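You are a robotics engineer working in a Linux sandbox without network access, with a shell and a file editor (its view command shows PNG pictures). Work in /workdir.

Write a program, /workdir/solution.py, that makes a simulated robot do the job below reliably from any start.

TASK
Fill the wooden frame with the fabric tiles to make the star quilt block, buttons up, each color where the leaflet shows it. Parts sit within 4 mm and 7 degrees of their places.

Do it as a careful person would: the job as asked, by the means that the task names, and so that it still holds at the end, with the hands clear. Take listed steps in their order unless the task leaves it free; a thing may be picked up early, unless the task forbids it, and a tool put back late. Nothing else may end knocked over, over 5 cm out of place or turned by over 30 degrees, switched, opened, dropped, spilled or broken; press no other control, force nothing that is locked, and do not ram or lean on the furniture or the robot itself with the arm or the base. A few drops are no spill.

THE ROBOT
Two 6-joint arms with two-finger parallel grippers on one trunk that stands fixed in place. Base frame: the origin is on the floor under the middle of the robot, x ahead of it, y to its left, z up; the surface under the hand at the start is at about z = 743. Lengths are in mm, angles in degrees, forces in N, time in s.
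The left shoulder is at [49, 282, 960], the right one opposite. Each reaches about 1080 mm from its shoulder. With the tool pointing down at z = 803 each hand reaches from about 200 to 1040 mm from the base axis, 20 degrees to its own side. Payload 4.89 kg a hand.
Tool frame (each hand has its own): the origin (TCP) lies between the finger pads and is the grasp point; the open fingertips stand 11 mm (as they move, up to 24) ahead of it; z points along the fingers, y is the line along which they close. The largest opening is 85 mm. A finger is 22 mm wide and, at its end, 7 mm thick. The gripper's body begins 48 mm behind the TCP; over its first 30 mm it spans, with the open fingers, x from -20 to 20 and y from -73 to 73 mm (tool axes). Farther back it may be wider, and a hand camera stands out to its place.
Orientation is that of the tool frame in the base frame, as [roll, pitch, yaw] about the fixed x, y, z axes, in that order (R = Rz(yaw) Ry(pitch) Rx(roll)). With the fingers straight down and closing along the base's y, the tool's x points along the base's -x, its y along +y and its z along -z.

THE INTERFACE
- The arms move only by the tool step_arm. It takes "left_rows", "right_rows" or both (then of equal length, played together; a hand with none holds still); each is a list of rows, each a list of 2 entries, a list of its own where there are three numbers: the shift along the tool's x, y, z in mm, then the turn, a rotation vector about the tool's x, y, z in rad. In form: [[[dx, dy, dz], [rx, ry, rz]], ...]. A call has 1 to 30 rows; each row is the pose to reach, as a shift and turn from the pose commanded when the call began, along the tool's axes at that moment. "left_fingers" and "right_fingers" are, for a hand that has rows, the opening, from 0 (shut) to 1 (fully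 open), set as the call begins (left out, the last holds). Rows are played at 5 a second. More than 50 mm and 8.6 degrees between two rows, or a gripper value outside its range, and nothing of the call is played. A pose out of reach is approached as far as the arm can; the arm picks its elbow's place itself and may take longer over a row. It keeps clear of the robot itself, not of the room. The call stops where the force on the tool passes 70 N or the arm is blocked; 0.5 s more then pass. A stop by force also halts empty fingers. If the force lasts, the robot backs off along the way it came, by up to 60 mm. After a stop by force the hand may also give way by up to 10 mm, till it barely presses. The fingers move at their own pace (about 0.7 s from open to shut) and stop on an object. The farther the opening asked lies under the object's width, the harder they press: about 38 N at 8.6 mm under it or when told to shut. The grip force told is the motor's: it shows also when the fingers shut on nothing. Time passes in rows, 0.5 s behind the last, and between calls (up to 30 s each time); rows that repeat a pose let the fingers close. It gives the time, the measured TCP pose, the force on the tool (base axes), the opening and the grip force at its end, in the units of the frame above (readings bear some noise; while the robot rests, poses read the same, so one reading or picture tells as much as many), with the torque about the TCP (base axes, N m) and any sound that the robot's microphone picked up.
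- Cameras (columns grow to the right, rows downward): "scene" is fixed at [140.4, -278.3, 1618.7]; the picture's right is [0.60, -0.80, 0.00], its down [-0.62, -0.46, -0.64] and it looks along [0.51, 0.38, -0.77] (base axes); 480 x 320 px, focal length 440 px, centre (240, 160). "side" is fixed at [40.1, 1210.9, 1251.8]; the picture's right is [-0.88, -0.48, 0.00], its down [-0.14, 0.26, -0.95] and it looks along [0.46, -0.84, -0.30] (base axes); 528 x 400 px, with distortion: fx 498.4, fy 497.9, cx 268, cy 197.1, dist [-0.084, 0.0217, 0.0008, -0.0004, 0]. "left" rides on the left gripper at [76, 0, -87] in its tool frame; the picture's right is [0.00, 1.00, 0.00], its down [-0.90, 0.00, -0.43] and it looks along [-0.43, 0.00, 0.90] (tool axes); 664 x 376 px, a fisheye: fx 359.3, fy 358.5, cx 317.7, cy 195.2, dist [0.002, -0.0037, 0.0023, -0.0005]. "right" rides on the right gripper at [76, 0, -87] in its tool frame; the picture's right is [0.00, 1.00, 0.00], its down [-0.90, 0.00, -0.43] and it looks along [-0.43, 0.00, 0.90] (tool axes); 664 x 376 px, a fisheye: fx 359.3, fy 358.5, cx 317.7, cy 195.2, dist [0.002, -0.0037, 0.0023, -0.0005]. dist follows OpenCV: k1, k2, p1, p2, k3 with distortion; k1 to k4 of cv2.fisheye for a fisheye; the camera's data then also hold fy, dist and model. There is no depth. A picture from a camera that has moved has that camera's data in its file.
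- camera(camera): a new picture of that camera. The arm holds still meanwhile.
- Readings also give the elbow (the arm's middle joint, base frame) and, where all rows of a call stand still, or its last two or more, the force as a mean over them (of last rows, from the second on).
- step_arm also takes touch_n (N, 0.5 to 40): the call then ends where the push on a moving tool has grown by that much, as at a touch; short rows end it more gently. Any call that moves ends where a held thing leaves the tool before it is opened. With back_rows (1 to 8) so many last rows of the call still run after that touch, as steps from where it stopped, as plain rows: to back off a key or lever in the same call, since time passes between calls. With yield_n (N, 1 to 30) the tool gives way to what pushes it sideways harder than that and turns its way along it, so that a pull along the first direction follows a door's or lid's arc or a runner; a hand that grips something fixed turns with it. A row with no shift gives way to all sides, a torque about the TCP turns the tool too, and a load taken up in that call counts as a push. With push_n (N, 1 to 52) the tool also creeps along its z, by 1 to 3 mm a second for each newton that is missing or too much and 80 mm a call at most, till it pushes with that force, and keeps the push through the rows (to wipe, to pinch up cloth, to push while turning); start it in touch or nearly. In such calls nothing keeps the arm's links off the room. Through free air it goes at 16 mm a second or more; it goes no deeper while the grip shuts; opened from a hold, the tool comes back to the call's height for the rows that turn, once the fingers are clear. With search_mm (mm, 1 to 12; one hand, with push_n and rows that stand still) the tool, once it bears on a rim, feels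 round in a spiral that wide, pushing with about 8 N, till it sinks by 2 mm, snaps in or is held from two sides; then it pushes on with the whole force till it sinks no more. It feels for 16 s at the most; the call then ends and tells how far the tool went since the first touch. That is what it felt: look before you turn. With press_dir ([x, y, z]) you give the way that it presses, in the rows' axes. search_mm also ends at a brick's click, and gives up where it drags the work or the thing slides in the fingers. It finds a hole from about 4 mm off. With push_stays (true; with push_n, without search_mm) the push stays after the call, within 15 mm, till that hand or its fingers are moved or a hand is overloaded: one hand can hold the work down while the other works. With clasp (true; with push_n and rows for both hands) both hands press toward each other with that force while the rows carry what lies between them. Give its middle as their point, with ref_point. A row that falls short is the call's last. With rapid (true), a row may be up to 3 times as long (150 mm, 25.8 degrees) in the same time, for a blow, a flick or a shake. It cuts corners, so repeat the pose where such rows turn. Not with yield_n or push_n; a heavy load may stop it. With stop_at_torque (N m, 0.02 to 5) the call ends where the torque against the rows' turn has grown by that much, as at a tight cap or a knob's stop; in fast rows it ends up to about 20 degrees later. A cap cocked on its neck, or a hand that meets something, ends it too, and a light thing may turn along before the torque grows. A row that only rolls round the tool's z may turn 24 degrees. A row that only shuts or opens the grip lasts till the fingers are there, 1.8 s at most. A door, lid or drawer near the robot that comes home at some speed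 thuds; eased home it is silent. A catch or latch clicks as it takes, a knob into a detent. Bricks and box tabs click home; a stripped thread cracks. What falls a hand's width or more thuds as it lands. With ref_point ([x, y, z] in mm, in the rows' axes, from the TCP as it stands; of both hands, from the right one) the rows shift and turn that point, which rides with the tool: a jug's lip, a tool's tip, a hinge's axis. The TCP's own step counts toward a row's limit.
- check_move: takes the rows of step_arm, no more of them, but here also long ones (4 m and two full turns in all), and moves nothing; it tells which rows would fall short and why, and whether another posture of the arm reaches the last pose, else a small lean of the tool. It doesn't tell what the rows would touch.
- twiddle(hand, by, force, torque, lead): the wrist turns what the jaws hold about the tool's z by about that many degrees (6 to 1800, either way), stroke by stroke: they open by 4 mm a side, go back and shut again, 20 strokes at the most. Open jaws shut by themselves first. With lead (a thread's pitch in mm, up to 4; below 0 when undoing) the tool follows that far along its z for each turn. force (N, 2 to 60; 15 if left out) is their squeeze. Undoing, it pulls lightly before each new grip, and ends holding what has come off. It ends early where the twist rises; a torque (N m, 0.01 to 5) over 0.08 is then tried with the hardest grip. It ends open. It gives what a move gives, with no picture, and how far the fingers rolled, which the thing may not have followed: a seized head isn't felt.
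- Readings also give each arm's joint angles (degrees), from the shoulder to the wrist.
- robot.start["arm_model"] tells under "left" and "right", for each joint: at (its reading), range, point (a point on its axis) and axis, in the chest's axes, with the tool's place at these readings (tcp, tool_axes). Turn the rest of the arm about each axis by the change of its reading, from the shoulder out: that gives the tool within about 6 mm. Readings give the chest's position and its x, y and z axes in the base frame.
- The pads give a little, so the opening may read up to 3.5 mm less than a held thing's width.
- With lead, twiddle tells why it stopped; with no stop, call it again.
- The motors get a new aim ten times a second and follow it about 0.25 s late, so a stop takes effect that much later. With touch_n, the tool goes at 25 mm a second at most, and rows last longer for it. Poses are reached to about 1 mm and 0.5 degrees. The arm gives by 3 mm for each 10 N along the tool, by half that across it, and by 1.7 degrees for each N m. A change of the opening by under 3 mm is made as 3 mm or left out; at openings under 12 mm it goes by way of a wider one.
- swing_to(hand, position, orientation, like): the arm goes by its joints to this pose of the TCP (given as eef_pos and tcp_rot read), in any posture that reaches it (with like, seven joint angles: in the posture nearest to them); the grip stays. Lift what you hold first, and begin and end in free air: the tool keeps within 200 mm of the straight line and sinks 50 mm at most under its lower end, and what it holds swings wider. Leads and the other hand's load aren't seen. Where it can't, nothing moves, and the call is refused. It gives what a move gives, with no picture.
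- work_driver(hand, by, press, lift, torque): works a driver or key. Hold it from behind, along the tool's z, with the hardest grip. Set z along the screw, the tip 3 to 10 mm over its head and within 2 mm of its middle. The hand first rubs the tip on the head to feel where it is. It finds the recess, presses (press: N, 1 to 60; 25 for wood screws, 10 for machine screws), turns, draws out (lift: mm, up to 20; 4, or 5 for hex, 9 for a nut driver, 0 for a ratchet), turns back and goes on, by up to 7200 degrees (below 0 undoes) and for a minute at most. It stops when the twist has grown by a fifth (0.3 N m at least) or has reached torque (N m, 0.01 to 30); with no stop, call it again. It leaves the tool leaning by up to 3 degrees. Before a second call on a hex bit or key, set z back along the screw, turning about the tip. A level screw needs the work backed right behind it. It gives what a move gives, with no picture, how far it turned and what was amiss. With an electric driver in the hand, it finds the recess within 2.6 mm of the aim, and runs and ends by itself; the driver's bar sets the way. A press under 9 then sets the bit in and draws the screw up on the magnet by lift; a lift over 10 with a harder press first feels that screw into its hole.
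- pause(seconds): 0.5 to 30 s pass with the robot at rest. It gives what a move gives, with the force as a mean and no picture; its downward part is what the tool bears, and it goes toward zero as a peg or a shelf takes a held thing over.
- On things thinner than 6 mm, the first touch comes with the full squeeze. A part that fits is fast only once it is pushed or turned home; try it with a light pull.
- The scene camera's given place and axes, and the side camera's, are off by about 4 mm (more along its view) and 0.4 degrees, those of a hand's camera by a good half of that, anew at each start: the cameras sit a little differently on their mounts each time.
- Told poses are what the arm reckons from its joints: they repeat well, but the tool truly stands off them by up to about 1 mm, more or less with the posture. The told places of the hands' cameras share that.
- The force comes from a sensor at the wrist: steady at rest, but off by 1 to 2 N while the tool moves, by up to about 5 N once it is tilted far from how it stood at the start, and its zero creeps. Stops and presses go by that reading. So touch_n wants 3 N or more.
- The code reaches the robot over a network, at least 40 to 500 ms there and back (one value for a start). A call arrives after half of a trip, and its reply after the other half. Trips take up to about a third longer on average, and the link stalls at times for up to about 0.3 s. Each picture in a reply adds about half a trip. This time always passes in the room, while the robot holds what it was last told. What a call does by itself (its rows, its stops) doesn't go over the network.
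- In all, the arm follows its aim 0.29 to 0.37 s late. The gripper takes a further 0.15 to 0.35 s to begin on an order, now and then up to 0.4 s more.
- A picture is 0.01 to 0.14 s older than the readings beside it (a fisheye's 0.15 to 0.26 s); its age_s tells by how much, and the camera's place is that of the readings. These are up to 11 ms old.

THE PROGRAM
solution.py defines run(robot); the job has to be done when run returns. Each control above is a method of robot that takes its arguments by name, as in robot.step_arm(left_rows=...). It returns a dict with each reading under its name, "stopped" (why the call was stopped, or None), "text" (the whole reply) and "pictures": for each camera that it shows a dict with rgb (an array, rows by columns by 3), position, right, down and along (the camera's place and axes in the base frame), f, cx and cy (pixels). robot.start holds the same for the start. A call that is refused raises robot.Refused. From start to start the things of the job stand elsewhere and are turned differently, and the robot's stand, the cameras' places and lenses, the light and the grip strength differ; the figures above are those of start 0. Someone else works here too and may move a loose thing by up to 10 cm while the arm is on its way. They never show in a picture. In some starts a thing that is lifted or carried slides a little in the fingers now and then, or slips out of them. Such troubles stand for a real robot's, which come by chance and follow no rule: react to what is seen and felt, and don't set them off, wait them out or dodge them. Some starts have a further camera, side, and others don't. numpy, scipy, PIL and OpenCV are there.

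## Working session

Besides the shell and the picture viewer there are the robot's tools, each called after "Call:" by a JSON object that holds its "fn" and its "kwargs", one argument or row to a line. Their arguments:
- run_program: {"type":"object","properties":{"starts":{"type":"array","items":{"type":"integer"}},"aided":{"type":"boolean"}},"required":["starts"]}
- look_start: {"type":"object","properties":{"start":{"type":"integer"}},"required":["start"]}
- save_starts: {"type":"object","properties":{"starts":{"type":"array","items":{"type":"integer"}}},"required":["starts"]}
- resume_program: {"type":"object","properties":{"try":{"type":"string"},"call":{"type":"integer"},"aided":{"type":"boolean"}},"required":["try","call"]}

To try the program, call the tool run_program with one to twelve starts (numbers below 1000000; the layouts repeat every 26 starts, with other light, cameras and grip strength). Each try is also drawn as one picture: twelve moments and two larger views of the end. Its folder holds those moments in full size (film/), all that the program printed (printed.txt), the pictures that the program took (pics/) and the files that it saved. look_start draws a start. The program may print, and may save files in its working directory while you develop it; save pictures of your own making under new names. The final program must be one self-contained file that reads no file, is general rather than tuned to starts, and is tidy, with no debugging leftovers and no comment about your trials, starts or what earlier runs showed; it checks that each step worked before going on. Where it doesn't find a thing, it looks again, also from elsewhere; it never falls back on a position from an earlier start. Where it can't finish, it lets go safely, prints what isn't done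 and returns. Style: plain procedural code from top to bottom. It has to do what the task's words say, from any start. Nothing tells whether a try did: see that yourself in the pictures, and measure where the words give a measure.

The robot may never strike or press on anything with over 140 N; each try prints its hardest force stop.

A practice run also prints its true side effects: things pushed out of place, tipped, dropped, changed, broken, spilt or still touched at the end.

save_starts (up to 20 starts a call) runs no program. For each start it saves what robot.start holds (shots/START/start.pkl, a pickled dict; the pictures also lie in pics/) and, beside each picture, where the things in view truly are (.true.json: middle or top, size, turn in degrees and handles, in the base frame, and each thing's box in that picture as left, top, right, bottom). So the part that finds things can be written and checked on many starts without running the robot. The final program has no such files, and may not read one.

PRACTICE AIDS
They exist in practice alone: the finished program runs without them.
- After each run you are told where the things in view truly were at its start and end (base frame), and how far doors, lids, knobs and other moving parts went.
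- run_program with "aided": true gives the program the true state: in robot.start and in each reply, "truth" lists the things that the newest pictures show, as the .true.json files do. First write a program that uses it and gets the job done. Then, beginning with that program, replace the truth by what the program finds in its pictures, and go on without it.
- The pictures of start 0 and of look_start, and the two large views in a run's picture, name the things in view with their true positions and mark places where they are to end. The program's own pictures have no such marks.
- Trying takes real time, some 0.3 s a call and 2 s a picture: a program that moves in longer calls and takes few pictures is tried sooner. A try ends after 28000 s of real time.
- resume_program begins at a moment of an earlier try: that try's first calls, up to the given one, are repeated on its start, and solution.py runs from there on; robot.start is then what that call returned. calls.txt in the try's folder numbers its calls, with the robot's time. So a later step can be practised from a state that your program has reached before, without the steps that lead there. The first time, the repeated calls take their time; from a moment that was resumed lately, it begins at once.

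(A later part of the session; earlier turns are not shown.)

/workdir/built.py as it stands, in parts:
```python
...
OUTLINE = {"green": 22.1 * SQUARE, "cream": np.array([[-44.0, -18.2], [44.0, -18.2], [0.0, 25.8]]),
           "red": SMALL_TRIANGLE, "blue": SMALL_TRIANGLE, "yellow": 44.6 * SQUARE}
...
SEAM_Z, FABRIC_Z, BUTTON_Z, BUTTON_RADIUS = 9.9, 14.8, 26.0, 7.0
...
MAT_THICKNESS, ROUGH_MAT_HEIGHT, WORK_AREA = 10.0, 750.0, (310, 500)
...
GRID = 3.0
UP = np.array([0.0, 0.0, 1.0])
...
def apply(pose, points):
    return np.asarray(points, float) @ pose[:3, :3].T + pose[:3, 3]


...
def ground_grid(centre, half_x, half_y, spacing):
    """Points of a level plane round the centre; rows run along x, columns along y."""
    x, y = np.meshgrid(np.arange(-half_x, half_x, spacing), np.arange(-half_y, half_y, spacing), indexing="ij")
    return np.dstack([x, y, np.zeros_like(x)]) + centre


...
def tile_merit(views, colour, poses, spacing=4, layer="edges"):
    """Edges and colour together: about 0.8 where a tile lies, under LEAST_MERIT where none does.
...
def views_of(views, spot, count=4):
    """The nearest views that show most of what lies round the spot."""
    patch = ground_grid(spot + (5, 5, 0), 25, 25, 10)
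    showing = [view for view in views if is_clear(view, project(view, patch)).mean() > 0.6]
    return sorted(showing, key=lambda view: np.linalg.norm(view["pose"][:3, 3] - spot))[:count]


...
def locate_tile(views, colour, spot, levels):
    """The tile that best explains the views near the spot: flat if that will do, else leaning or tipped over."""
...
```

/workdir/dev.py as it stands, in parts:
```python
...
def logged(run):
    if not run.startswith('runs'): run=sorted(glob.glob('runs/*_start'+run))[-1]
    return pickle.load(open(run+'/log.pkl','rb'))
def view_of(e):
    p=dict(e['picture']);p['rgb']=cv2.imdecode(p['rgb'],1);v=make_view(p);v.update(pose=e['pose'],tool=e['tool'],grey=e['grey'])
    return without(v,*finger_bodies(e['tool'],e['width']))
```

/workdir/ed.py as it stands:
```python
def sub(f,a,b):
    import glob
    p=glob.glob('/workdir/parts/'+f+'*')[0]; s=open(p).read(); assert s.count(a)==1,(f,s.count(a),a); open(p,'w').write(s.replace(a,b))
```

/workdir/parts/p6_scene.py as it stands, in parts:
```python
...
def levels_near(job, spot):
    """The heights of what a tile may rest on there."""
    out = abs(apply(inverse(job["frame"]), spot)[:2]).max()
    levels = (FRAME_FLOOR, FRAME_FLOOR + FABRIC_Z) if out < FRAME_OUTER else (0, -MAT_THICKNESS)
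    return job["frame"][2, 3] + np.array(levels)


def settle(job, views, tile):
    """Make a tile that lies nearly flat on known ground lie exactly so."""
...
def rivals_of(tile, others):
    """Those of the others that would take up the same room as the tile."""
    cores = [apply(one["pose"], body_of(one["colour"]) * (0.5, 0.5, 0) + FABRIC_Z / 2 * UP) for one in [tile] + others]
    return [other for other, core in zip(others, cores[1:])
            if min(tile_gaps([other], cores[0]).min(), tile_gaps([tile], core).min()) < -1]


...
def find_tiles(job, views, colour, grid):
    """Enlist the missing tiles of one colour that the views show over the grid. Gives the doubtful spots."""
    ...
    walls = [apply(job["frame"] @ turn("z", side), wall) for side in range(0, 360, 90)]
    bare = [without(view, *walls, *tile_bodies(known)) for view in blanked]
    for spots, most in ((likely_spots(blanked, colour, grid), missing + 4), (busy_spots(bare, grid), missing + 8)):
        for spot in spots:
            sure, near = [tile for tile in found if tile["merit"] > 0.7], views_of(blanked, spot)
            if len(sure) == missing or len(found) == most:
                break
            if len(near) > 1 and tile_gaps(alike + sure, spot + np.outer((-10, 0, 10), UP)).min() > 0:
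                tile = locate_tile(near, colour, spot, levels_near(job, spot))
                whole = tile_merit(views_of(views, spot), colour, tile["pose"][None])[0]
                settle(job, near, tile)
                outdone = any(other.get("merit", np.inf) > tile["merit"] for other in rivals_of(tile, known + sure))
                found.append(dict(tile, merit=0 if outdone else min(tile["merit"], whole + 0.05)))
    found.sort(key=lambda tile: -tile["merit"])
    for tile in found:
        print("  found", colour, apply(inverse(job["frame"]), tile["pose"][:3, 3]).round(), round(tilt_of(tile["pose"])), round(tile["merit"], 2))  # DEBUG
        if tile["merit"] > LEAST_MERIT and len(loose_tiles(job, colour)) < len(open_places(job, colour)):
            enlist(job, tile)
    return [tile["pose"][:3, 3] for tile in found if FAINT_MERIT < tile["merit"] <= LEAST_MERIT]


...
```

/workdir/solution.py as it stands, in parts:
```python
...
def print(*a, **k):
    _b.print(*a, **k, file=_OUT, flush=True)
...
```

```bash
cd /workdir && python - <<'E'
from ed import sub
s=open('parts/p6_scene.py').read()
a=s.index('                tile = locate_tile(near'); b=s.index('    found.sort')
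s=s[:a]+'''                tile = locate_tile(near, colour, spot, levels_near(job, spot))
                tile["merit"] = min(tile["merit"], tile_merit(views_of(views, spot), colour, tile["pose"][None])[0] + 0.05)
                outdone = any(other.get("merit", np.inf) > tile["merit"] for other in rivals_of(tile, known + sure))
                hidden = len(views_of(blanked, apply(tile["pose"], SEAM_Z * UP))) < 2
                settle(job, near, tile)
                found.append(dict(tile, merit=0) if outdone or hidden else tile)
'''+s[b:]
s=s.replace('''                tile["merit"] = min(tile["merit"], tile_merit(views_of(views, spot), colour, tile["pose"][None])[0] + 0.05)
''','''                unblanked_merit = tile_merit(views_of(views, spot), colour, tile["pose"][None])[0]
                tile["merit"] = min(tile["merit"], unblanked_merit + 0.05)
''')
open('parts/p6_scene.py','w').write(s)
E
cat > t28.py <<'E'
from dev import *
import io,contextlib
for r in sys.argv[1:]:
    D=logged(r);L=D['log'];job=D['job'];I=[i for i,e in enumerate(L[:30]) if e['who'][1]=='survey'];V=[view_of(L[i]) for i in I];ref=L[I[-1]+1]['loose']
    for p in job['places']: p['filled']=False
    job['frame']=L[I[0]]['frame'];job['loose']=[];g=ground_grid(job['centre']+(-40,0,SEAM_Z),*WORK_AREA,GRID);t=time.time()
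    with contextlib.redirect_stdout(io.StringIO()):
        for c in 2*list(OUTLINE): find_tiles(job,V,c,g)
    d=[min([np.linalg.norm(a['pose'][:3,3]-b['pose'][:3,3]) for b in ref if b['colour']==a['colour']]+[999]) for a in job['loose']]
    print('%s:%d/%d d%.0f m%.2f %.0fs'%(r,len(d),len(ref),max(d),min(a['merit'] for a in job['loose']),time.time()-t),end=' | ',flush=True)
E
export OMP_NUM_THREADS=1 OPENBLAS_NUM_THREADS=1; (timeout 560 python t28.py $(seq 78 90) > o1.txt 2>&1 &) ; sleep 3; timeout 555 python t28.py $(seq 91 103) > o2.txt 2>&1; sleep 15; cat o1.txt; echo; cat o2.txt
```

```text
78:17/17 d0 m0.80 6s | 79:17/17 d0 m0.71 12s | 80:17/17 d0 m0.77 7s | 81:17/17 d0 m0.75 9s | 82:17/17 d1 m0.76 8s | 83:17/17 d1 m0.71 9s | 84:17/16 d255 m0.75 9s | 85:17/17 d0 m0.74 7s | 86:17/17 d1 m0.78 7s | 87:17/17 d0 m0.82 7s | 88:17/17 d1 m0.75 8s | 89:17/17 d0 m0.80 6s | 90:17/17 d0 m0.71 10s | 
91:17/17 d0 m0.70 14s | 92:17/17 d1 m0.76 8s | 93:17/17 d1 m0.74 8s | 94:17/17 d0 m0.71 10s | 95:17/17 d1 m0.72 11s | 96:17/17 d0 m0.73 9s | 97:17/17 d1 m0.79 6s | 98:17/17 d0 m0.78 6s | 99:17/17 d0 m0.64 40s | 100:17/17 d1 m0.70 23s | 101:16/16 d0 m0.69 49s | 102:17/17 d0 m0.78 6s | 103:17/17 d0 m0.71 11s | 
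```

```bash
cd /workdir && cat mk.sh && ls && wc -l parts/*.py && cat drop_tail.py
```

```text
#!/bin/bash
cd /workdir
if [ "$1" = final ]; then cat parts/p*.py | grep -v '# DEBUG' > solution.py; else (cat parts/p*.py debug_tail.py; echo "_TIPPED_ONLY = ${TIP:-0}"; cat <<'X'
import builtins as _b
_OUT = open("trace.txt", "w")
def print(*a, **k):
    _b.print(*a, **k, file=_OUT, flush=True)
X
) > solution.py; fi
python -m py_compile solution.py && wc -l solution.py
__pycache__
built.py
debug_tail.py
dev.py
drop_tail.py
ed.py
fits.pkl
m1.py
mk.sh
o1.txt
o2.txt
parts
parts_006
parts_009
parts_011
pics
rep.py
runs
sheet.py
shots
solution.py
start0
t1.py
t10.py
t11.py
t12.py
t13.py
t14.py
t15.py
t16.py
t17.py
t18.py
t19.py
t2.py
t20.py
t21.py
t22.py
t23.py
t24.py
t25.py
t26.py
t27.py
t28.py
t3.py
t4.py
t5.py
t6.py
t7.py
t8.py
t9.py
tr.py
v
  102 parts/p1_geom.py
  230 parts/p2_view.py
  247 parts/p3_find.py
  137 parts/p4_plan.py
   85 parts/p5_move.py
  213 parts/p6_scene.py
  294 parts/p7_work.py
 1308 total
_set_in, _DROPS = set_in, {}
def set_in(job, hand, grip, place, spin):
    r = _DROPS.setdefault("rng", np.random.default_rng(int(job["frame"][0, 3] * 1000)))
    c = place["colour"]; n = _DROPS.setdefault(c, 1 if c == "yellow" else r.integers(1, 4))
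    if n == len(open_places(job, c)):
        _DROPS[c] = -1
        move(job, hand, shift(*r.uniform(-45, 45, 2), CARRY_HEIGHT - FRAME_FLOOR) @ job["frame"] @ place["pose"] @ spin @ grip)
        set_fingers(job, hand, 30); print("T-DROP", c)
        return False
    return _set_in(job, hand, grip, place, spin)
```

```bash
cd /workdir && cat parts/p1*.py parts/p2*.py parts/p3*.py
```

```text
"""Lay the star quilt block: find the frame and the tiles, and set each tile in by its button.

A pose is a 4 x 4 matrix in mm. A tile's origin lies in its bottom face, under the button;
the frame's origin lies in the middle of its bottom face, that is on the mat.
"""
import cv2
import numpy as np
from scipy.ndimage import gaussian_filter
from scipy.optimize import linear_sum_assignment
from scipy.spatial.transform import Rotation

# ---------------------------------------------------------------- the parts, in the order in which they are laid

SQUARE = np.array([[-1.0, -1.0], [1.0, -1.0], [1.0, 1.0], [-1.0, 1.0]])
SMALL_TRIANGLE = np.array([[-12.8, -12.8], [30.8, -12.8], [-12.8, 30.8]])
OUTLINE = {"green": 22.1 * SQUARE, "cream": np.array([[-44.0, -18.2], [44.0, -18.2], [0.0, 25.8]]),
           "red": SMALL_TRIANGLE, "blue": SMALL_TRIANGLE, "yellow": 44.6 * SQUARE}
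SYMMETRY = {"green": 4, "cream": 1, "red": 1, "blue": 1, "yellow": 4}
SEAM_Z, FABRIC_Z, BUTTON_Z, BUTTON_RADIUS = 9.9, 14.8, 26.0, 7.0
FRAME_OUTER, FRAME_INNER, FRAME_TOP, FRAME_FLOOR = 106.5, 90.5, 19.0, 8.0
MAT_THICKNESS, ROUGH_MAT_HEIGHT, WORK_AREA = 10.0, 750.0, (310, 500)
LEAFLET_SLOPE, PRINTED_BLOCK = 60.0, 77

# ---------------------------------------------------------------- the robot

HANDS = {"left": 1, "right": -1}
FINGERTIP, FINGER_HALF_WIDTH, FULL_OPENING = 23.5, 11.0, 85.0
ARM_BASE, ARM_OFFSET, WRIST_LINK, TOOL_LENGTH = np.array([60.0, 420.0, 960.0]), 134.0, 100.0, 242.0
MOST_STRETCH, MOST_ROLL, MOST_ASIDE = 800.0, 150.0, 420.0
PARKING = np.array([400.0, 600.0, 1000.0])

# ---------------------------------------------------------------- how the work is done

PICK_OPENING, RELEASE_OPENING = 30.0, 24.0
CARRY_HEIGHT, HOVER_HEIGHT = 55.0, 42.0
FAINT_MERIT, LEAST_MERIT, SURE_MERIT = 0.4, 0.6, 0.8
LEANS, STEEP_LEANS = (0, -9, 9, -18, 18, -26, 26), (-35, 35, -45, 45)
TIPPED = 50.0
GRID = 3.0
UP = np.array([0.0, 0.0, 1.0])
DICE = np.random.default_rng(0)


# ---------------------------------------------------------------- poses

def pose_of(rotation, position):
    pose = np.eye(4)
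    pose[:3, :3], pose[:3, 3] = rotation, position
    return pose


def shift(x, y, z):
    return pose_of(np.eye(3), (x, y, z))


def turn(axis, degrees):
    return pose_of(Rotation.from_euler(axis, degrees, degrees=True).as_matrix(), 0)


def inverse(pose):
    return pose_of(pose[:3, :3].T, -pose[:3, :3].T @ pose[:3, 3])


def apply(pose, points):
    return np.asarray(points, float) @ pose[:3, :3].T + pose[:3, 3]


def nudged(pose, step):
    """The pose shifted by step[:3] and turned by step[3:] (rad), in its own axes."""
    return pose @ pose_of(Rotation.from_rotvec(step[3:]).as_matrix(), step[:3])


def step_between(start, end):
    relative = inverse(start) @ end
    return np.r_[relative[:3, 3], Rotation.from_matrix(relative[:3, :3]).as_rotvec()]


def yaw_of(pose):
    return np.degrees(np.arctan2(pose[1, 0] - pose[0, 1], pose[0, 0] + pose[1, 1]))


def tilt_of(pose):
    return np.degrees(np.arccos(np.clip(pose[2, 2], -1, 1)))


def wrapped(degrees, period=360):
    return (degrees + period / 2) % period - period / 2


def unit(vectors):
    return vectors / np.maximum(np.linalg.norm(vectors, axis=-1, keepdims=True), 1e-9)


def freedom(x, y, z, roll, pitch, yaw):
    """How far a pose may be off along and about its own axes (mm, degrees)."""
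    return np.maximum(np.r_[x, y, z, np.radians([roll, pitch, yaw])], 1e-5)


def box(xs, ys, zs):
    return np.array([(x, y, z) for x in xs for y in ys for z in zs], float)


# ---------------------------------------------------------------- pictures

def camera_pose(picture):
    axes = np.c_[picture["right"], picture["down"], picture["along"]]
    return pose_of(Rotation.from_matrix(axes).as_matrix(), picture["position"])


def make_view(picture):
    """A picture with its camera, its brightness and two hues in log units, and its edges."""
    logs = 1.67 * np.log(cv2.GaussianBlur(picture["rgb"].astype(np.float32), (0, 0), 0.7) + 100)
    tone = logs @ np.array([[0.3, 1, 0.5], [0.4, -1, 0.5], [0.3, 0, -1]], np.float32)
    sharp = tone - cv2.GaussianBlur(tone, (0, 0), 5)
    dx, dy = cv2.Sobel(sharp, -1, 1, 0, scale=1 / 8), cv2.Sobel(sharp, -1, 0, 1, scale=1 / 8)
    xx, yy, xy = (dx * dx).sum(2), (dy * dy).sum(2), (dx * dy).sum(2)
    grain = float(np.sqrt(np.median(xx + yy)))
    level = 0.5 * (xx + yy) + cv2.GaussianBlur(xx + yy, (0, 0), 3) + (0.012 + 1.5 * grain) ** 2
    edges = np.dstack([(xx - yy) / level, 2 * xy / level])
    return {"picture": picture, "pose": camera_pose(picture), "tone": tone, "grain": grain,
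            "edges": edges, "wide edges": 1.6 * cv2.GaussianBlur(edges, (0, 0), 2.2),
            "clear": np.pad(np.ones(np.subtract(xx.shape, 6), np.uint8), 3)}


def project(view, points):
    """The pixels at which points of the base frame are seen."""
    lens = view["picture"]
    local = (points - view["pose"][:3, 3]) @ view["pose"][:3, :3]
    radius = np.maximum(np.hypot(local[..., 0], local[..., 1]), 1e-9)
    if lens.get("model") == "fisheye":
        off_axis, terms = np.minimum(np.arctan2(radius, local[..., 2]), 1.6), lens["dist"]
    else:
        off_axis, terms = np.minimum(radius / np.maximum(local[..., 2], 1), 2), lens.get("dist", [0, 0])[:2]
    scale = off_axis * np.polyval(np.r_[terms[::-1], 1], off_axis ** 2) / radius
    return np.stack([lens["cx"] + lens["f"] * scale * local[..., 0],
                     lens["cy"] + lens.get("fy", lens["f"]) * scale * local[..., 1]], -1)


def sample(image, pixels, method=cv2.INTER_LINEAR):
    """The image's values at an array of pixels; zero outside it."""
    flat = pixels.reshape(-1, 2).astype(np.float32)
    grid = np.pad(flat, ((0, 1024 - len(flat) % 1024), (0, 0))).reshape(-1, 1024, 2)
    values = cv2.remap(image, grid, None, method).reshape((-1,) + image.shape[2:])
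    return values[:len(flat)].reshape(pixels.shape[:-1] + image.shape[2:])


def is_clear(view, pixels):
    return sample(view["clear"], pixels, cv2.INTER_NEAREST) > 0


def without(view, *bodies):
    """The view with the convex bodies, each given by points of the base frame, blanked out."""
    clear = view["clear"].copy()
    for points in bodies:
        hull = cv2.convexHull(np.round(project(view, points)).astype(np.int32))
        cv2.fillConvexPoly(clear, hull, 0)
        cv2.polylines(clear, [hull], True, 0, 7)
    return dict(view, clear=clear)


def finger_bodies(tool, opening):
    """The pads, fingers and links of a gripper as convex bodies."""
    half, tip = opening / 2, np.interp(opening, (0, 30, 55, 85), (FINGERTIP + 0.5, FINGERTIP, 20.5, 11))
    parts = (box((-11, 11), (half, half + 7.5), (tip - 38, tip - 1)),
             box((-7, 7), (half + 7, half + 14), (tip - 38, tip - 15)),
             box((-13, 13), (half, half + 24), (tip - 70, tip - 42)),
             np.r_[box((-13, 13), (half + 18, half + 30), (tip - 55, tip - 42)), box((-20, 20), (40, 70), (-75,))])
    return [apply(tool, part * (1, side, 1)) for part in parts for side in (1, -1)]


def ground_grid(centre, half_x, half_y, spacing):
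    """Points of a level plane round the centre; rows run along x, columns along y."""
    x, y = np.meshgrid(np.arange(-half_x, half_x, spacing), np.arange(-half_y, half_y, spacing), indexing="ij")
    return np.dstack([x, y, np.zeros_like(x)]) + centre


# ---------------------------------------------------------------- edge models

def edge_points(start, end, face, other_face, rounding, spacing):
    """Rows of point, direction, two face normals and edge radius. The edge shows where just one face does."""
    count = max(2, round(np.linalg.norm(end - start) / spacing))
    shares = (np.arange(count) + 1) / (count + 1)
    return [np.r_[start + share * (end - start), unit(end - start), face, other_face, rounding] for share in shares]


def sides_of(outline):
    """Start, end and outward normal of each side of an anticlockwise outline."""
    corners = np.c_[outline, np.zeros(len(outline))]
    return [(a, b, np.cross(unit(b - a), UP)) for a, b in zip(corners, np.roll(corners, -1, 0))]


def tile_edges(colour, spacing):
    """The rounded rim of a tile's fabric, its seam with the wood and the wood's foot."""
    rows, spacing = [], spacing * (2 if colour == "yellow" else 1)
    for a, b, out in sides_of(OUTLINE[colour]):
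        lines = [(FABRIC_Z - 1.2, 1.2, UP, 1.2), (SEAM_Z, 0.5, 0 * UP, 0), (0.6, 0.3, -UP, 0)]
        if colour in ("cream", "yellow"):
            lines.append((FABRIC_Z - 1, 0.5, 0 * UP, 0))
        for height, inset, other_face, rounding in lines:
            offset = height * UP - inset * out
            rows += edge_points(a + offset, b + offset, out, other_face, rounding, spacing * (1 if rounding else 1.6))
    return np.array(rows)


def frame_edges(spacing):
    """The rounded rims and the feet of the frame's outer and inner walls."""
    rows = []
    for half, height, facing, top, rounding in ((103.5, 15.5, 1, 1, 3), (106.1, 1.9, 1, 0, 0),
                                                (91, 16.8, -1, 1, 0.8), (90.4, 8.6, -1, 0, 0)):
        for a, b, out in sides_of(half * SQUARE):
            rows += edge_points(a + height * UP, b + height * UP, facing * out, top * UP, rounding, spacing)
    return np.array(rows)


def pad_edges():
    """The outline of the fully open finger pads as the hand's camera sees it, in the tool frame."""
    corners = np.array([(10.75, 49.3, 1), (10.75, 49.3, 10.6), (10.75, 42.8, 10.6), (-10.75, 42.8, 10.6),
                        (-10.75, 42.8, -19)])
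    return np.array([row for side in (1, -1) for a, b in zip(corners * (1, side, 1), corners[1:] * (1, side, 1))
                     for row in edge_points(a, b, -UP, 0 * UP, 0, 3)])


def edges_in_view(view, model, poses):
    """For poses (N, 4, 4) of an edge model: its points, their pixels, normals there, and which of them show."""
    rotations = np.swapaxes(poses[:, :3, :3], 1, 2)
    eye = np.einsum("nij,nj->ni", rotations, view["pose"][:3, 3] - poses[:, :3, 3])
    sight = unit(eye[:, None] - model[:, :3])
    facing = (sight * model[:, 6:9]).sum(2)
    shows = (facing > 0) != ((sight * model[:, 9:12]).sum(2) > 0)
    bulge = unit(np.cross(sight, model[:, 3:6]))
    bulge *= np.sign((bulge * (model[:, 6:9] + model[:, 9:12])).sum(2, keepdims=True)) * model[:, 12:]
    points = (model[:, :3] + bulge) @ rotations + poses[:, None, :3, 3]
    pixels = project(view, points)
    along = unit(project(view, points + model[:, 3:6] @ rotations) - pixels)
    return points, pixels, along[..., ::-1] * (1, -1), shows & is_clear(view, pixels)


def edge_support(views, model, poses, layer="edges"):
    """How well the views' edges bear out each pose: about 0 for none, about 1 for all."""
    total, count = np.zeros(len(poses)), np.zeros(len(poses))
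    for view in views:
        _, pixels, normals, shows = edges_in_view(view, model, poses)
        seen = sample(view[layer], pixels)
        nx, ny = normals[..., 0], normals[..., 1]
        total += ((seen[..., 0] * (nx * nx - ny * ny) + seen[..., 1] * 2 * nx * ny) * shows).sum(1)
        count += shows.sum(1)
    return total / np.maximum(count, 0.12 * len(model) * max(len(views), 1))


def edge_matches(view, model, pose, reach):
    """For the model's edge points: place, pixel gradient, distance to the edge seen, and weight."""
    points, pixels, normals, shows = (part[0] for part in edges_in_view(view, model, pose[None]))
    points, pixels, normals = points[shows], pixels[shows], normals[shows]
    offsets = np.arange(-2 * reach - 1.5, 2 * reach + 1.6, 0.5)
    line = pixels[:, None] + offsets[:, None] * normals[:, None]
    sideways = (normals[:, ::-1] * (1, -1))[:, None]
    profile = sum(sample(view["tone"], line + step * sideways) for step in (-1.5, 0, 1.5)) / 3
    slope = np.linalg.norm(profile[:, 2:] - profile[:, :-2], axis=2)
    before, middle, after, offsets = slope[:, :-2], slope[:, 1:-1], slope[:, 2:], offsets[2:-2]
    strength = middle ** 2 / (middle ** 2 + (0.03 + 2 * view["grain"]) ** 2)
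    strength *= (middle > before) & (middle >= after) & is_clear(view, line[:, 2:-2])
    best = np.arange(len(points)), np.argmax(strength * middle ** 0.3 * np.exp(-0.5 * (offsets / reach) ** 2), 1)
    curve = np.minimum(before[best] + after[best] - 2 * middle[best], -1e-9)
    miss = offsets[best[1]] + 0.25 * (before[best] - after[best]) / curve
    gradient = np.stack([((project(view, points + 0.1 * axis) - pixels) * normals).sum(1) / 0.1
                         for axis in np.eye(3)], 1)
    return points, gradient, miss, strength[best] / (1 + (miss / (0.5 * reach)) ** 2) ** 2


def pose_jacobian(pose, points, gradient):
    return np.c_[gradient @ pose[:3, :3], np.cross(points - pose[:3, 3], gradient) @ pose[:3, :3]]


def fit_pose(views, model, pose, free, reaches=(4, 3, 2, 2, 1.5, 1.5), expected=None):
    """Draw the model onto the edges in the views, moving it from the expected pose by about its freedom."""
    expected = pose if expected is None else expected
    for reach in reaches:
        matrix, vector = np.diag(free ** -2), step_between(pose, expected) * free ** -2
        for view in views:
            points, gradient, miss, weight = edge_matches(view, model, pose, reach)
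            jacobian = pose_jacobian(pose, points, gradient)
            matrix += jacobian.T @ (jacobian * weight[:, None])
            vector += jacobian.T @ (weight * miss)
        pose = nudged(pose, np.linalg.solve(matrix, vector))
    return pose


def scattered(poses, count, free):
    """Random neighbours of each of the poses, and the poses themselves."""
    steps = DICE.normal(size=(len(poses) * count, 6)) * free
    moves = np.tile(np.eye(4), (len(steps), 1, 1))
    moves[:, :3, :3], moves[:, :3, 3] = Rotation.from_rotvec(steps[:, 3:]).as_matrix(), steps[:, :3]
    return np.r_[poses, np.repeat(poses, count, 0) @ moves]


def search_pose(views, model, pose, free):
    """The pose round about the given one at which the model lies best on the views' edges."""
    poses = pose[None]
    for count, share, keep in ((2000, 1, 40), (20, 0.3, 30), (25, 0.2, 20), (30, 0.12, 10), (30, 0.06, 1)):
        poses = scattered(poses, count, share * free)
        poses = poses[np.argsort(-edge_support(views, model, poses, "wide edges"))[:keep]]
    return poses[0]


def mounted(views, mount):
    return [dict(view, pose=view["tool"] @ mount) for view in views]


def fit_mount(views, mount, frame):
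    """From views of the frame past the open fingers: the camera's true pose on the tool, and the frame's pose."""
    pads, rims = pad_edges(), frame_edges(6)
    own = [dict(view, pose=mount, clear=np.ones_like(view["clear"])) for view in views]
    mount = inverse(search_pose(own, pads, np.eye(4), freedom(4, 4, 4, 0, 0, 0))) @ mount
    views = [without(view, *finger_bodies(view["tool"], FULL_OPENING)) for view in mounted(own, mount)]
    frame = search_pose(views, frame_edges(25), frame, freedom(8, 8, 8, 0, 0, 1.2))
    first_frame, first_mount = frame, mount
    free = np.r_[freedom(30, 30, 30, 0, 0, 10), freedom(3, 3, 3, 0.3, 0.3, 0.3)]
    for reach in (4, 4, 3, 3, 2, 2, 1.5, 1.5, 1.5):
        matrix = np.diag(free ** -2)
        vector = np.r_[step_between(frame, first_frame), step_between(mount, first_mount)] * free ** -2
        for view, own_view in zip(mounted(views, mount), mounted(own, mount)):
            for seen, model, pose, is_frame in ((view, rims, frame, 1), (own_view, pads, view["tool"], 0)):
                points, gradient, miss, weight = edge_matches(seen, model, pose, reach)
                jacobian = np.c_[is_frame * pose_jacobian(frame, points, gradient),
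                                 -pose_jacobian(view["pose"], points, gradient)]
                matrix += jacobian.T @ (jacobian * weight[:, None])
                vector += jacobian.T @ (weight * miss)
        step = np.linalg.solve(matrix, vector)
        frame, mount = nudged(frame, step[:6]), nudged(mount, step[6:])
    return mount, frame



# ---------------------------------------------------------------- finding tiles

def likeness(view, colour, pixels):
    """How much the pixels look like fabric of that colour. Burnt-out pixels have lost the camera's colour cast."""
    tone = sample(view["tone"], pixels)
    cast = np.clip((9.78 - tone[..., :1]) / 0.2, (1, 0, 0), 1) * view["grey"]
    bright, redness, yellowness = np.moveaxis(tone - cast, -1, 0)
    if colour == "cream":
        return 0.6 * (bright - np.hypot(redness, yellowness - 0.05))
    if colour == "green":
        return np.maximum(0, -1.3 * redness + np.minimum(yellowness, 0))
    if colour == "red":
        return np.maximum(0, redness - 0.8 * abs(yellowness))
    if colour == "blue":
        return np.maximum(0, -1.5 * yellowness - 0.5 * abs(redness))
    return np.maximum(0, yellowness - abs(redness))


def body_of(colour):
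    """The corners of a tile and of its button."""
    layers = (OUTLINE[colour], 0), (OUTLINE[colour], FABRIC_Z), (0.8 * BUTTON_RADIUS * SQUARE, BUTTON_Z)
    return np.array([(x, y, z) for outline, z in layers for x, y in outline])


def fabric_marks(colour):
    """Rows of point, normal and a flag: 1 on the fabric, 0 on the wood and just off the tile."""
    rows = [np.r_[0, 0, BUTTON_Z - 4, UP, 1]]
    for a, b, out in sides_of(OUTLINE[colour]):
        rows.append(np.r_[0, 0, BUTTON_Z - 4, out, 1])
        for point in np.linspace(a, b, 9)[1::2]:
            rows += [np.r_[0.8 * point + FABRIC_Z * UP, UP, 1], np.r_[point + 5 * out + SEAM_Z * UP, UP, 0],
                     np.r_[point + (SEAM_Z + 2) * UP, out, 1], np.r_[point + 0.5 * SEAM_Z * UP, out, 0]]
    return np.array(rows)


def fabric_contrast(views, colour, poses):
    """For each pose: by how much the fabric shows more of its colour than what lies beside it.

    Wood is as yellow as the yellow fabric, so that one is judged by itself.
    """
    marks, total, count = fabric_marks(colour), 0, np.full((len(poses), 2), 1e-6)
    groups, rotations = np.c_[marks[:, 6], 1 - marks[:, 6]], np.swapaxes(poses[:, :3, :3], 1, 2)
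    points = marks[:, :3] @ rotations + poses[:, None, :3, 3]
    for view in views:
        sight = np.einsum("nij,nj->ni", rotations, unit(view["pose"][:3, 3] - poses[:, :3, 3]))
        pixels = project(view, points)
        weight = np.maximum(sight @ marks[:, 3:6].T, 0) ** 2 * is_clear(view, pixels)
        total, count = total + (likeness(view, colour, pixels) * weight) @ groups, count + weight @ groups
    return (total / count) @ (1, 0 if colour == "yellow" else -1) * np.minimum(1, count.min(1) / 5)


def tile_merit(views, colour, poses, spacing=4, layer="edges"):
    """Edges and colour together: about 0.8 where a tile lies, under LEAST_MERIT where none does.

    Long straight lines look like a tipped tile seen edge on, so edges that run on past the corners count against it.
    """
    model, tipped = tile_edges(colour, spacing), poses[:, 2, 2] < np.cos(np.radians(TIPPED - 10))
    support = edge_support(views, model, poses, layer)
    if tipped.any():
        onward = np.ptp(OUTLINE[colour]) * np.pad(model[:, 3:6], ((0, 0), (0, 10)))
        beyond = np.r_[(model + onward)[::2], (model - onward)[1::2]]
        support[tipped] -= np.maximum(edge_support(views, beyond, poses[tipped], layer) - 0.1, 0)
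    return 0.7 * support + 0.32 * np.tanh(fabric_contrast(views, colour, poses) / 0.25)


def views_of(views, spot, count=4):
    """The nearest views that show most of what lies round the spot."""
    patch = ground_grid(spot + (5, 5, 0), 25, 25, 10)
    showing = [view for view in views if is_clear(view, project(view, patch)).mean() > 0.6]
    return sorted(showing, key=lambda view: np.linalg.norm(view["pose"][:3, 3] - spot))[:count]


def resting_guesses(colour, spot, levels, least_tilt, most_tilt, count):
    """Random poses of a tile that rests near the spot; from 50 degrees of tilt on, it rests on a side."""
    spins, tilts = DICE.uniform(0, 360, count), DICE.uniform(least_tilt, most_tilt, count)
    if least_tilt >= TIPPED:
        spins = DICE.choice([-np.degrees(np.arctan2(out[1], out[0])) for _, _, out in sides_of(OUTLINE[colour])], count)
    poses = np.tile(np.eye(4), (count, 1, 1))
    poses[:, :3, :3] = Rotation.from_euler("ZYZ", np.c_[DICE.uniform(0, 360, count), tilts, spins], True).as_matrix()
    middle = np.r_[OUTLINE[colour].mean(0) / 2, FABRIC_Z]
    poses[:, :2, 3] = spot[:2] + DICE.normal(0, 6, (count, 2)) - poses[:, :2, :3] @ middle
    poses[:, 2, 3] = DICE.choice(levels, count) - (poses[:, 2, :3] @ body_of(colour).T).min(1)
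    return poses


def best_tile(views, colour, poses):
    """Improve the most promising of the poses on the views; gives the tile at the best one."""
    poses = poses[np.argsort(-fabric_contrast(views, colour, poses))[:2500 if colour == "yellow" else 800]]
    for keep, count, share in ((24, 20, 1), (12, 30, 0.7), (8, 40, 0.4)):
        poses = poses[np.argsort(-tile_merit(views, colour, poses, 9, "wide edges"))[:keep]]
        poses = scattered(poses, count, share * freedom(2, 2, 2, 5, 5, 5))
    poses = poses[np.argsort(-tile_merit(views, colour, poses, 9))[:3]]
    model, free = tile_edges(colour, 4), freedom(5, 5, 5, 8, 8, 8)
    poses = np.array([fit_pose(views, model, pose, free, (3, 2, 2, 1.5, 1.5)) for pose in poses])
    merits = tile_merit(views, colour, poses)
    return {"colour": colour, "pose": poses[merits.argmax()], "merit": merits.max()}


def locate_tile(views, colour, spot, levels):
    """The tile that best explains the views near the spot: flat if that will do, else leaning or tipped over."""
    best = {"merit": -1}
    for tilts in ((0, 0, 2500), (6, 26, 5000), (24, TIPPED, 8000), (85, 145, 16000), (TIPPED, 180, 16000)):
        tile = best_tile(views, colour, resting_guesses(colour, spot, levels, *tilts))
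        best = tile if tile["merit"] > best["merit"] + 0.01 else best
        if best["merit"] > SURE_MERIT or tilts[1] >= TIPPED and (best["merit"] > 0.72 or colour == "yellow"):
            break
    for _ in range(3 if tilt_of(best["pose"]) > 6 and best["merit"] > FAINT_MERIT else 0):
        tile = best_tile(views, colour, scattered(best["pose"][None], 800, freedom(4, 4, 4, 10, 10, 10)))
        best = max(best, tile, key=lambda tile: tile["merit"])
    return best


def peaks_of(scores, least):
    """Rows and columns of the local maxima, the highest first."""
    rows, columns = np.nonzero((scores == cv2.dilate(scores, np.ones((11, 11)))) & (scores > least))
    order = np.argsort(-scores[rows, columns])
    return rows[order], columns[order]


def nearness(view, points):
    return (250 / np.linalg.norm(points - view["pose"][:3, 3], axis=-1)) ** 4


def blob_scores(views, colour, grid):
    """How much each place of a ground grid stands out as a tile-sized blob of that colour."""
    total, count = 0, 1e-2
    size = 0.27 * np.sqrt(cv2.contourArea(OUTLINE[colour].astype(np.float32))) / GRID
    for view in views:
        pixels = project(view, grid)
        clear = is_clear(view, pixels).astype(float)
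        cover = cv2.GaussianBlur(clear, (0, 0), size)
        smooth = cv2.GaussianBlur(likeness(view, colour, pixels) * clear, (0, 0), size) / np.maximum(cover, 1e-3)
        (xx, xy), (_, yy) = (np.gradient(slope) for slope in np.gradient(smooth))
        weight = clear * cover ** 4 * nearness(view, grid)
        total, count = total + weight * np.array([xx, xy, yy]), count + weight
    xx, xy, yy = total / count * size ** 2
    return -(xx + yy) / 2 - 0.9 * np.hypot((xx - yy) / 2, xy)


def ground_edges(views, grid):
    """The views' edges on a ground grid, as complex numbers: strength, and twice the normal's angle."""
    total, count = 0, 1e-5
    for view in views:
        pixels = project(view, grid)
        normal = np.sqrt(sample(view["edges"], pixels) @ (1, 1j))
        across = np.dstack([(normal.conj() * slope).real for slope in np.gradient(pixels @ (1, 1j))])
        weight = is_clear(view, pixels) * nearness(view, grid)
        total, count = total + weight * (abs(normal) * (unit(across) @ (1, 1j))) ** 2, count + weight
    return gaussian_filter((total / count).astype(np.complex64), 1)


def outline_scores(edges, outline, yaws):
    """For each place of a ground grid: how well its edges follow the outline there, and at which yaw."""
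    scores = []
    for yaw in yaws:
        sides = []
        for a, b, out in sides_of(outline @ turn("z", yaw)[:2, :2].T):
            along = np.minimum((edges * complex(out[0], -out[1]) ** 2).real, 0.25)
            offsets = np.round(np.linspace(a, b, 10)[1:-1, :2] / GRID).astype(int)
            sides.append(np.mean([np.roll(along, -offset, (0, 1)) for offset in offsets], 0))
        scores.append(2 * (np.min(sides, 0) + np.mean(sides, 0)))
    return np.max(scores, 0), np.asarray(yaws)[np.argmax(scores, 0)]


def likely_spots(views, colour, grid):
    """Where on a ground grid a tile of that colour may lie, the likeliest first."""
    if colour in ("cream", "yellow"):
        yaws = range(0, 360 // SYMMETRY[colour], 9)
        return grid[peaks_of(outline_scores(ground_edges(views, grid), OUTLINE[colour], yaws)[0], 0.4)]
    return grid[peaks_of(blob_scores(views, colour, grid), 0.001)]


def busy_spots(views, grid):
    """Where on a ground grid edges crowd together, as on any small thing however it lies, the busiest first."""
    strength = abs(ground_edges(views, grid))
    return grid[peaks_of(gaussian_filter(strength, 6) - gaussian_filter(strength, 14), 0.01)]


# ---------------------------------------------------------------- finding the frame, reading the leaflet

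def spot_frame(views, level):
    """The frame's rough pose on ground of that height, or None."""
    grid = ground_grid(np.array([750, 0, level + 0.8 * FRAME_TOP]), 450, 700, GRID)
    votes = np.zeros(grid.shape[:2], complex)
    for view in views:
        edges = ground_edges([view], grid)
        for half in (FRAME_INNER, FRAME_OUTER):
            scores, yaws = outline_scores(edges, half * SQUARE, range(-45, 45, 5))
            votes += gaussian_filter(np.maximum(scores, 0) ** 4 * np.exp(4j * np.radians(yaws)), 3)
    best = np.unravel_index(abs(votes).argmax(), votes.shape)
    if abs(votes[best]) < 0.4:
        return None
    return shift(*grid[best][:2], level) @ turn("z", np.angle(votes[best], deg=True) / 4)


def block_places():
    """The places of the star block, its points still without colour. Each is come into from its open side."""
    quarter = (("green", 67.5, -67.5, 0, (-1, 1, 0)), ("cream", 0, -71.4, 0, (0, 1, 0)),
               (None, 31.8, -58.2, 180, (-0.4, 1, 0)), (None, -31.8, -58.2, -90, (0.4, 1, 0)))
    rows = [(turn("z", side), *row) for side in range(0, 360, 90) for row in quarter]
    rows.append((np.eye(4), "yellow", 0, 0, 0, (0, 0, 0)))
    return [{"colour": colour, "pose": side @ shift(x, y, FRAME_FLOOR) @ turn("z", yaw), "filled": False, "tries": 0,
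             "open side": apply(side, open_side)} for side, colour, x, y, yaw, open_side in rows]


def place_mask(place):
    """Where the place lies in the leaflet's picture of the block, at one pixel a millimetre."""
    outline = OUTLINE.get(place["colour"], SMALL_TRIANGLE)
    corners = apply(place["pose"], np.c_[outline, np.zeros(len(outline))])[:, 1::-1]
    pixels = np.round((corners / FRAME_INNER + 1) * PRINTED_BLOCK / 2 - 0.5).astype(np.int32)
    return cv2.fillConvexPoly(np.zeros((PRINTED_BLOCK, PRINTED_BLOCK), np.float32), pixels, 1)


def read_leaflet(views, frame, places):
    """Find the finished block on the leaflet behind the frame and give the star's points their colours.

    Gives the leaflet's plane, its z pointing out of the paper; None if it can't be read.
    """
    points = [place for place in places if place["colour"] is None]
    pattern = np.dstack([sum(place_mask(place) for place in places if place["colour"] == colour)
                         for colour in ("green", "yellow", None)])
    paper, matches = ground_grid(np.array([150, 0, 0]), 150, 330, 1), []
    for distance in range(110, 300, 6):
        plane = frame @ shift(distance, 0, -MAT_THICKNESS) @ turn("y", -LEAFLET_SLOPE)
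        total, count = 0, 1e-3
        for view in views:
            pixels = project(view, apply(plane, paper))
            clear = is_clear(view, pixels)[..., None]
            inks = np.dstack([likeness(view, colour, pixels) for colour in ("green", "yellow", "red", "blue")])
            total, count = total + clear * np.minimum(inks, 0.3), count + clear
        inks = (total / count).astype(np.float32)
        merged = np.dstack([inks[..., :2], inks[..., 2:].max(2)])
        _, strength, _, (left, top) = cv2.minMaxLoc(cv2.matchTemplate(merged, pattern, cv2.TM_CCOEFF))
        window = np.s_[top:top + PRINTED_BLOCK, left:left + PRINTED_BLOCK]
        agreement = cv2.matchTemplate(merged[window], pattern, cv2.TM_CCOEFF_NORMED).item()
        matches.append((strength * agreement, agreement, plane, inks[window][..., 2] - inks[window][..., 3]))
    _, agreement, plane, red_over_blue = max(matches, key=lambda match: match[0])
    shades = [np.average(red_over_blue, weights=place_mask(place)) for place in points]
    ranked = np.sort(shades)
    print("leaflet", round(agreement, 2), np.round(shades, 2), (inverse(frame) @ plane)[0, 3].round())  # DEBUG
    if agreement < 0.55 or ranked[4] - ranked[3] < 0.08:
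        return None
    for place, shade in zip(points, shades):
        place["colour"] = "red" if shade >= ranked[4] else "blue"
    return plane
```

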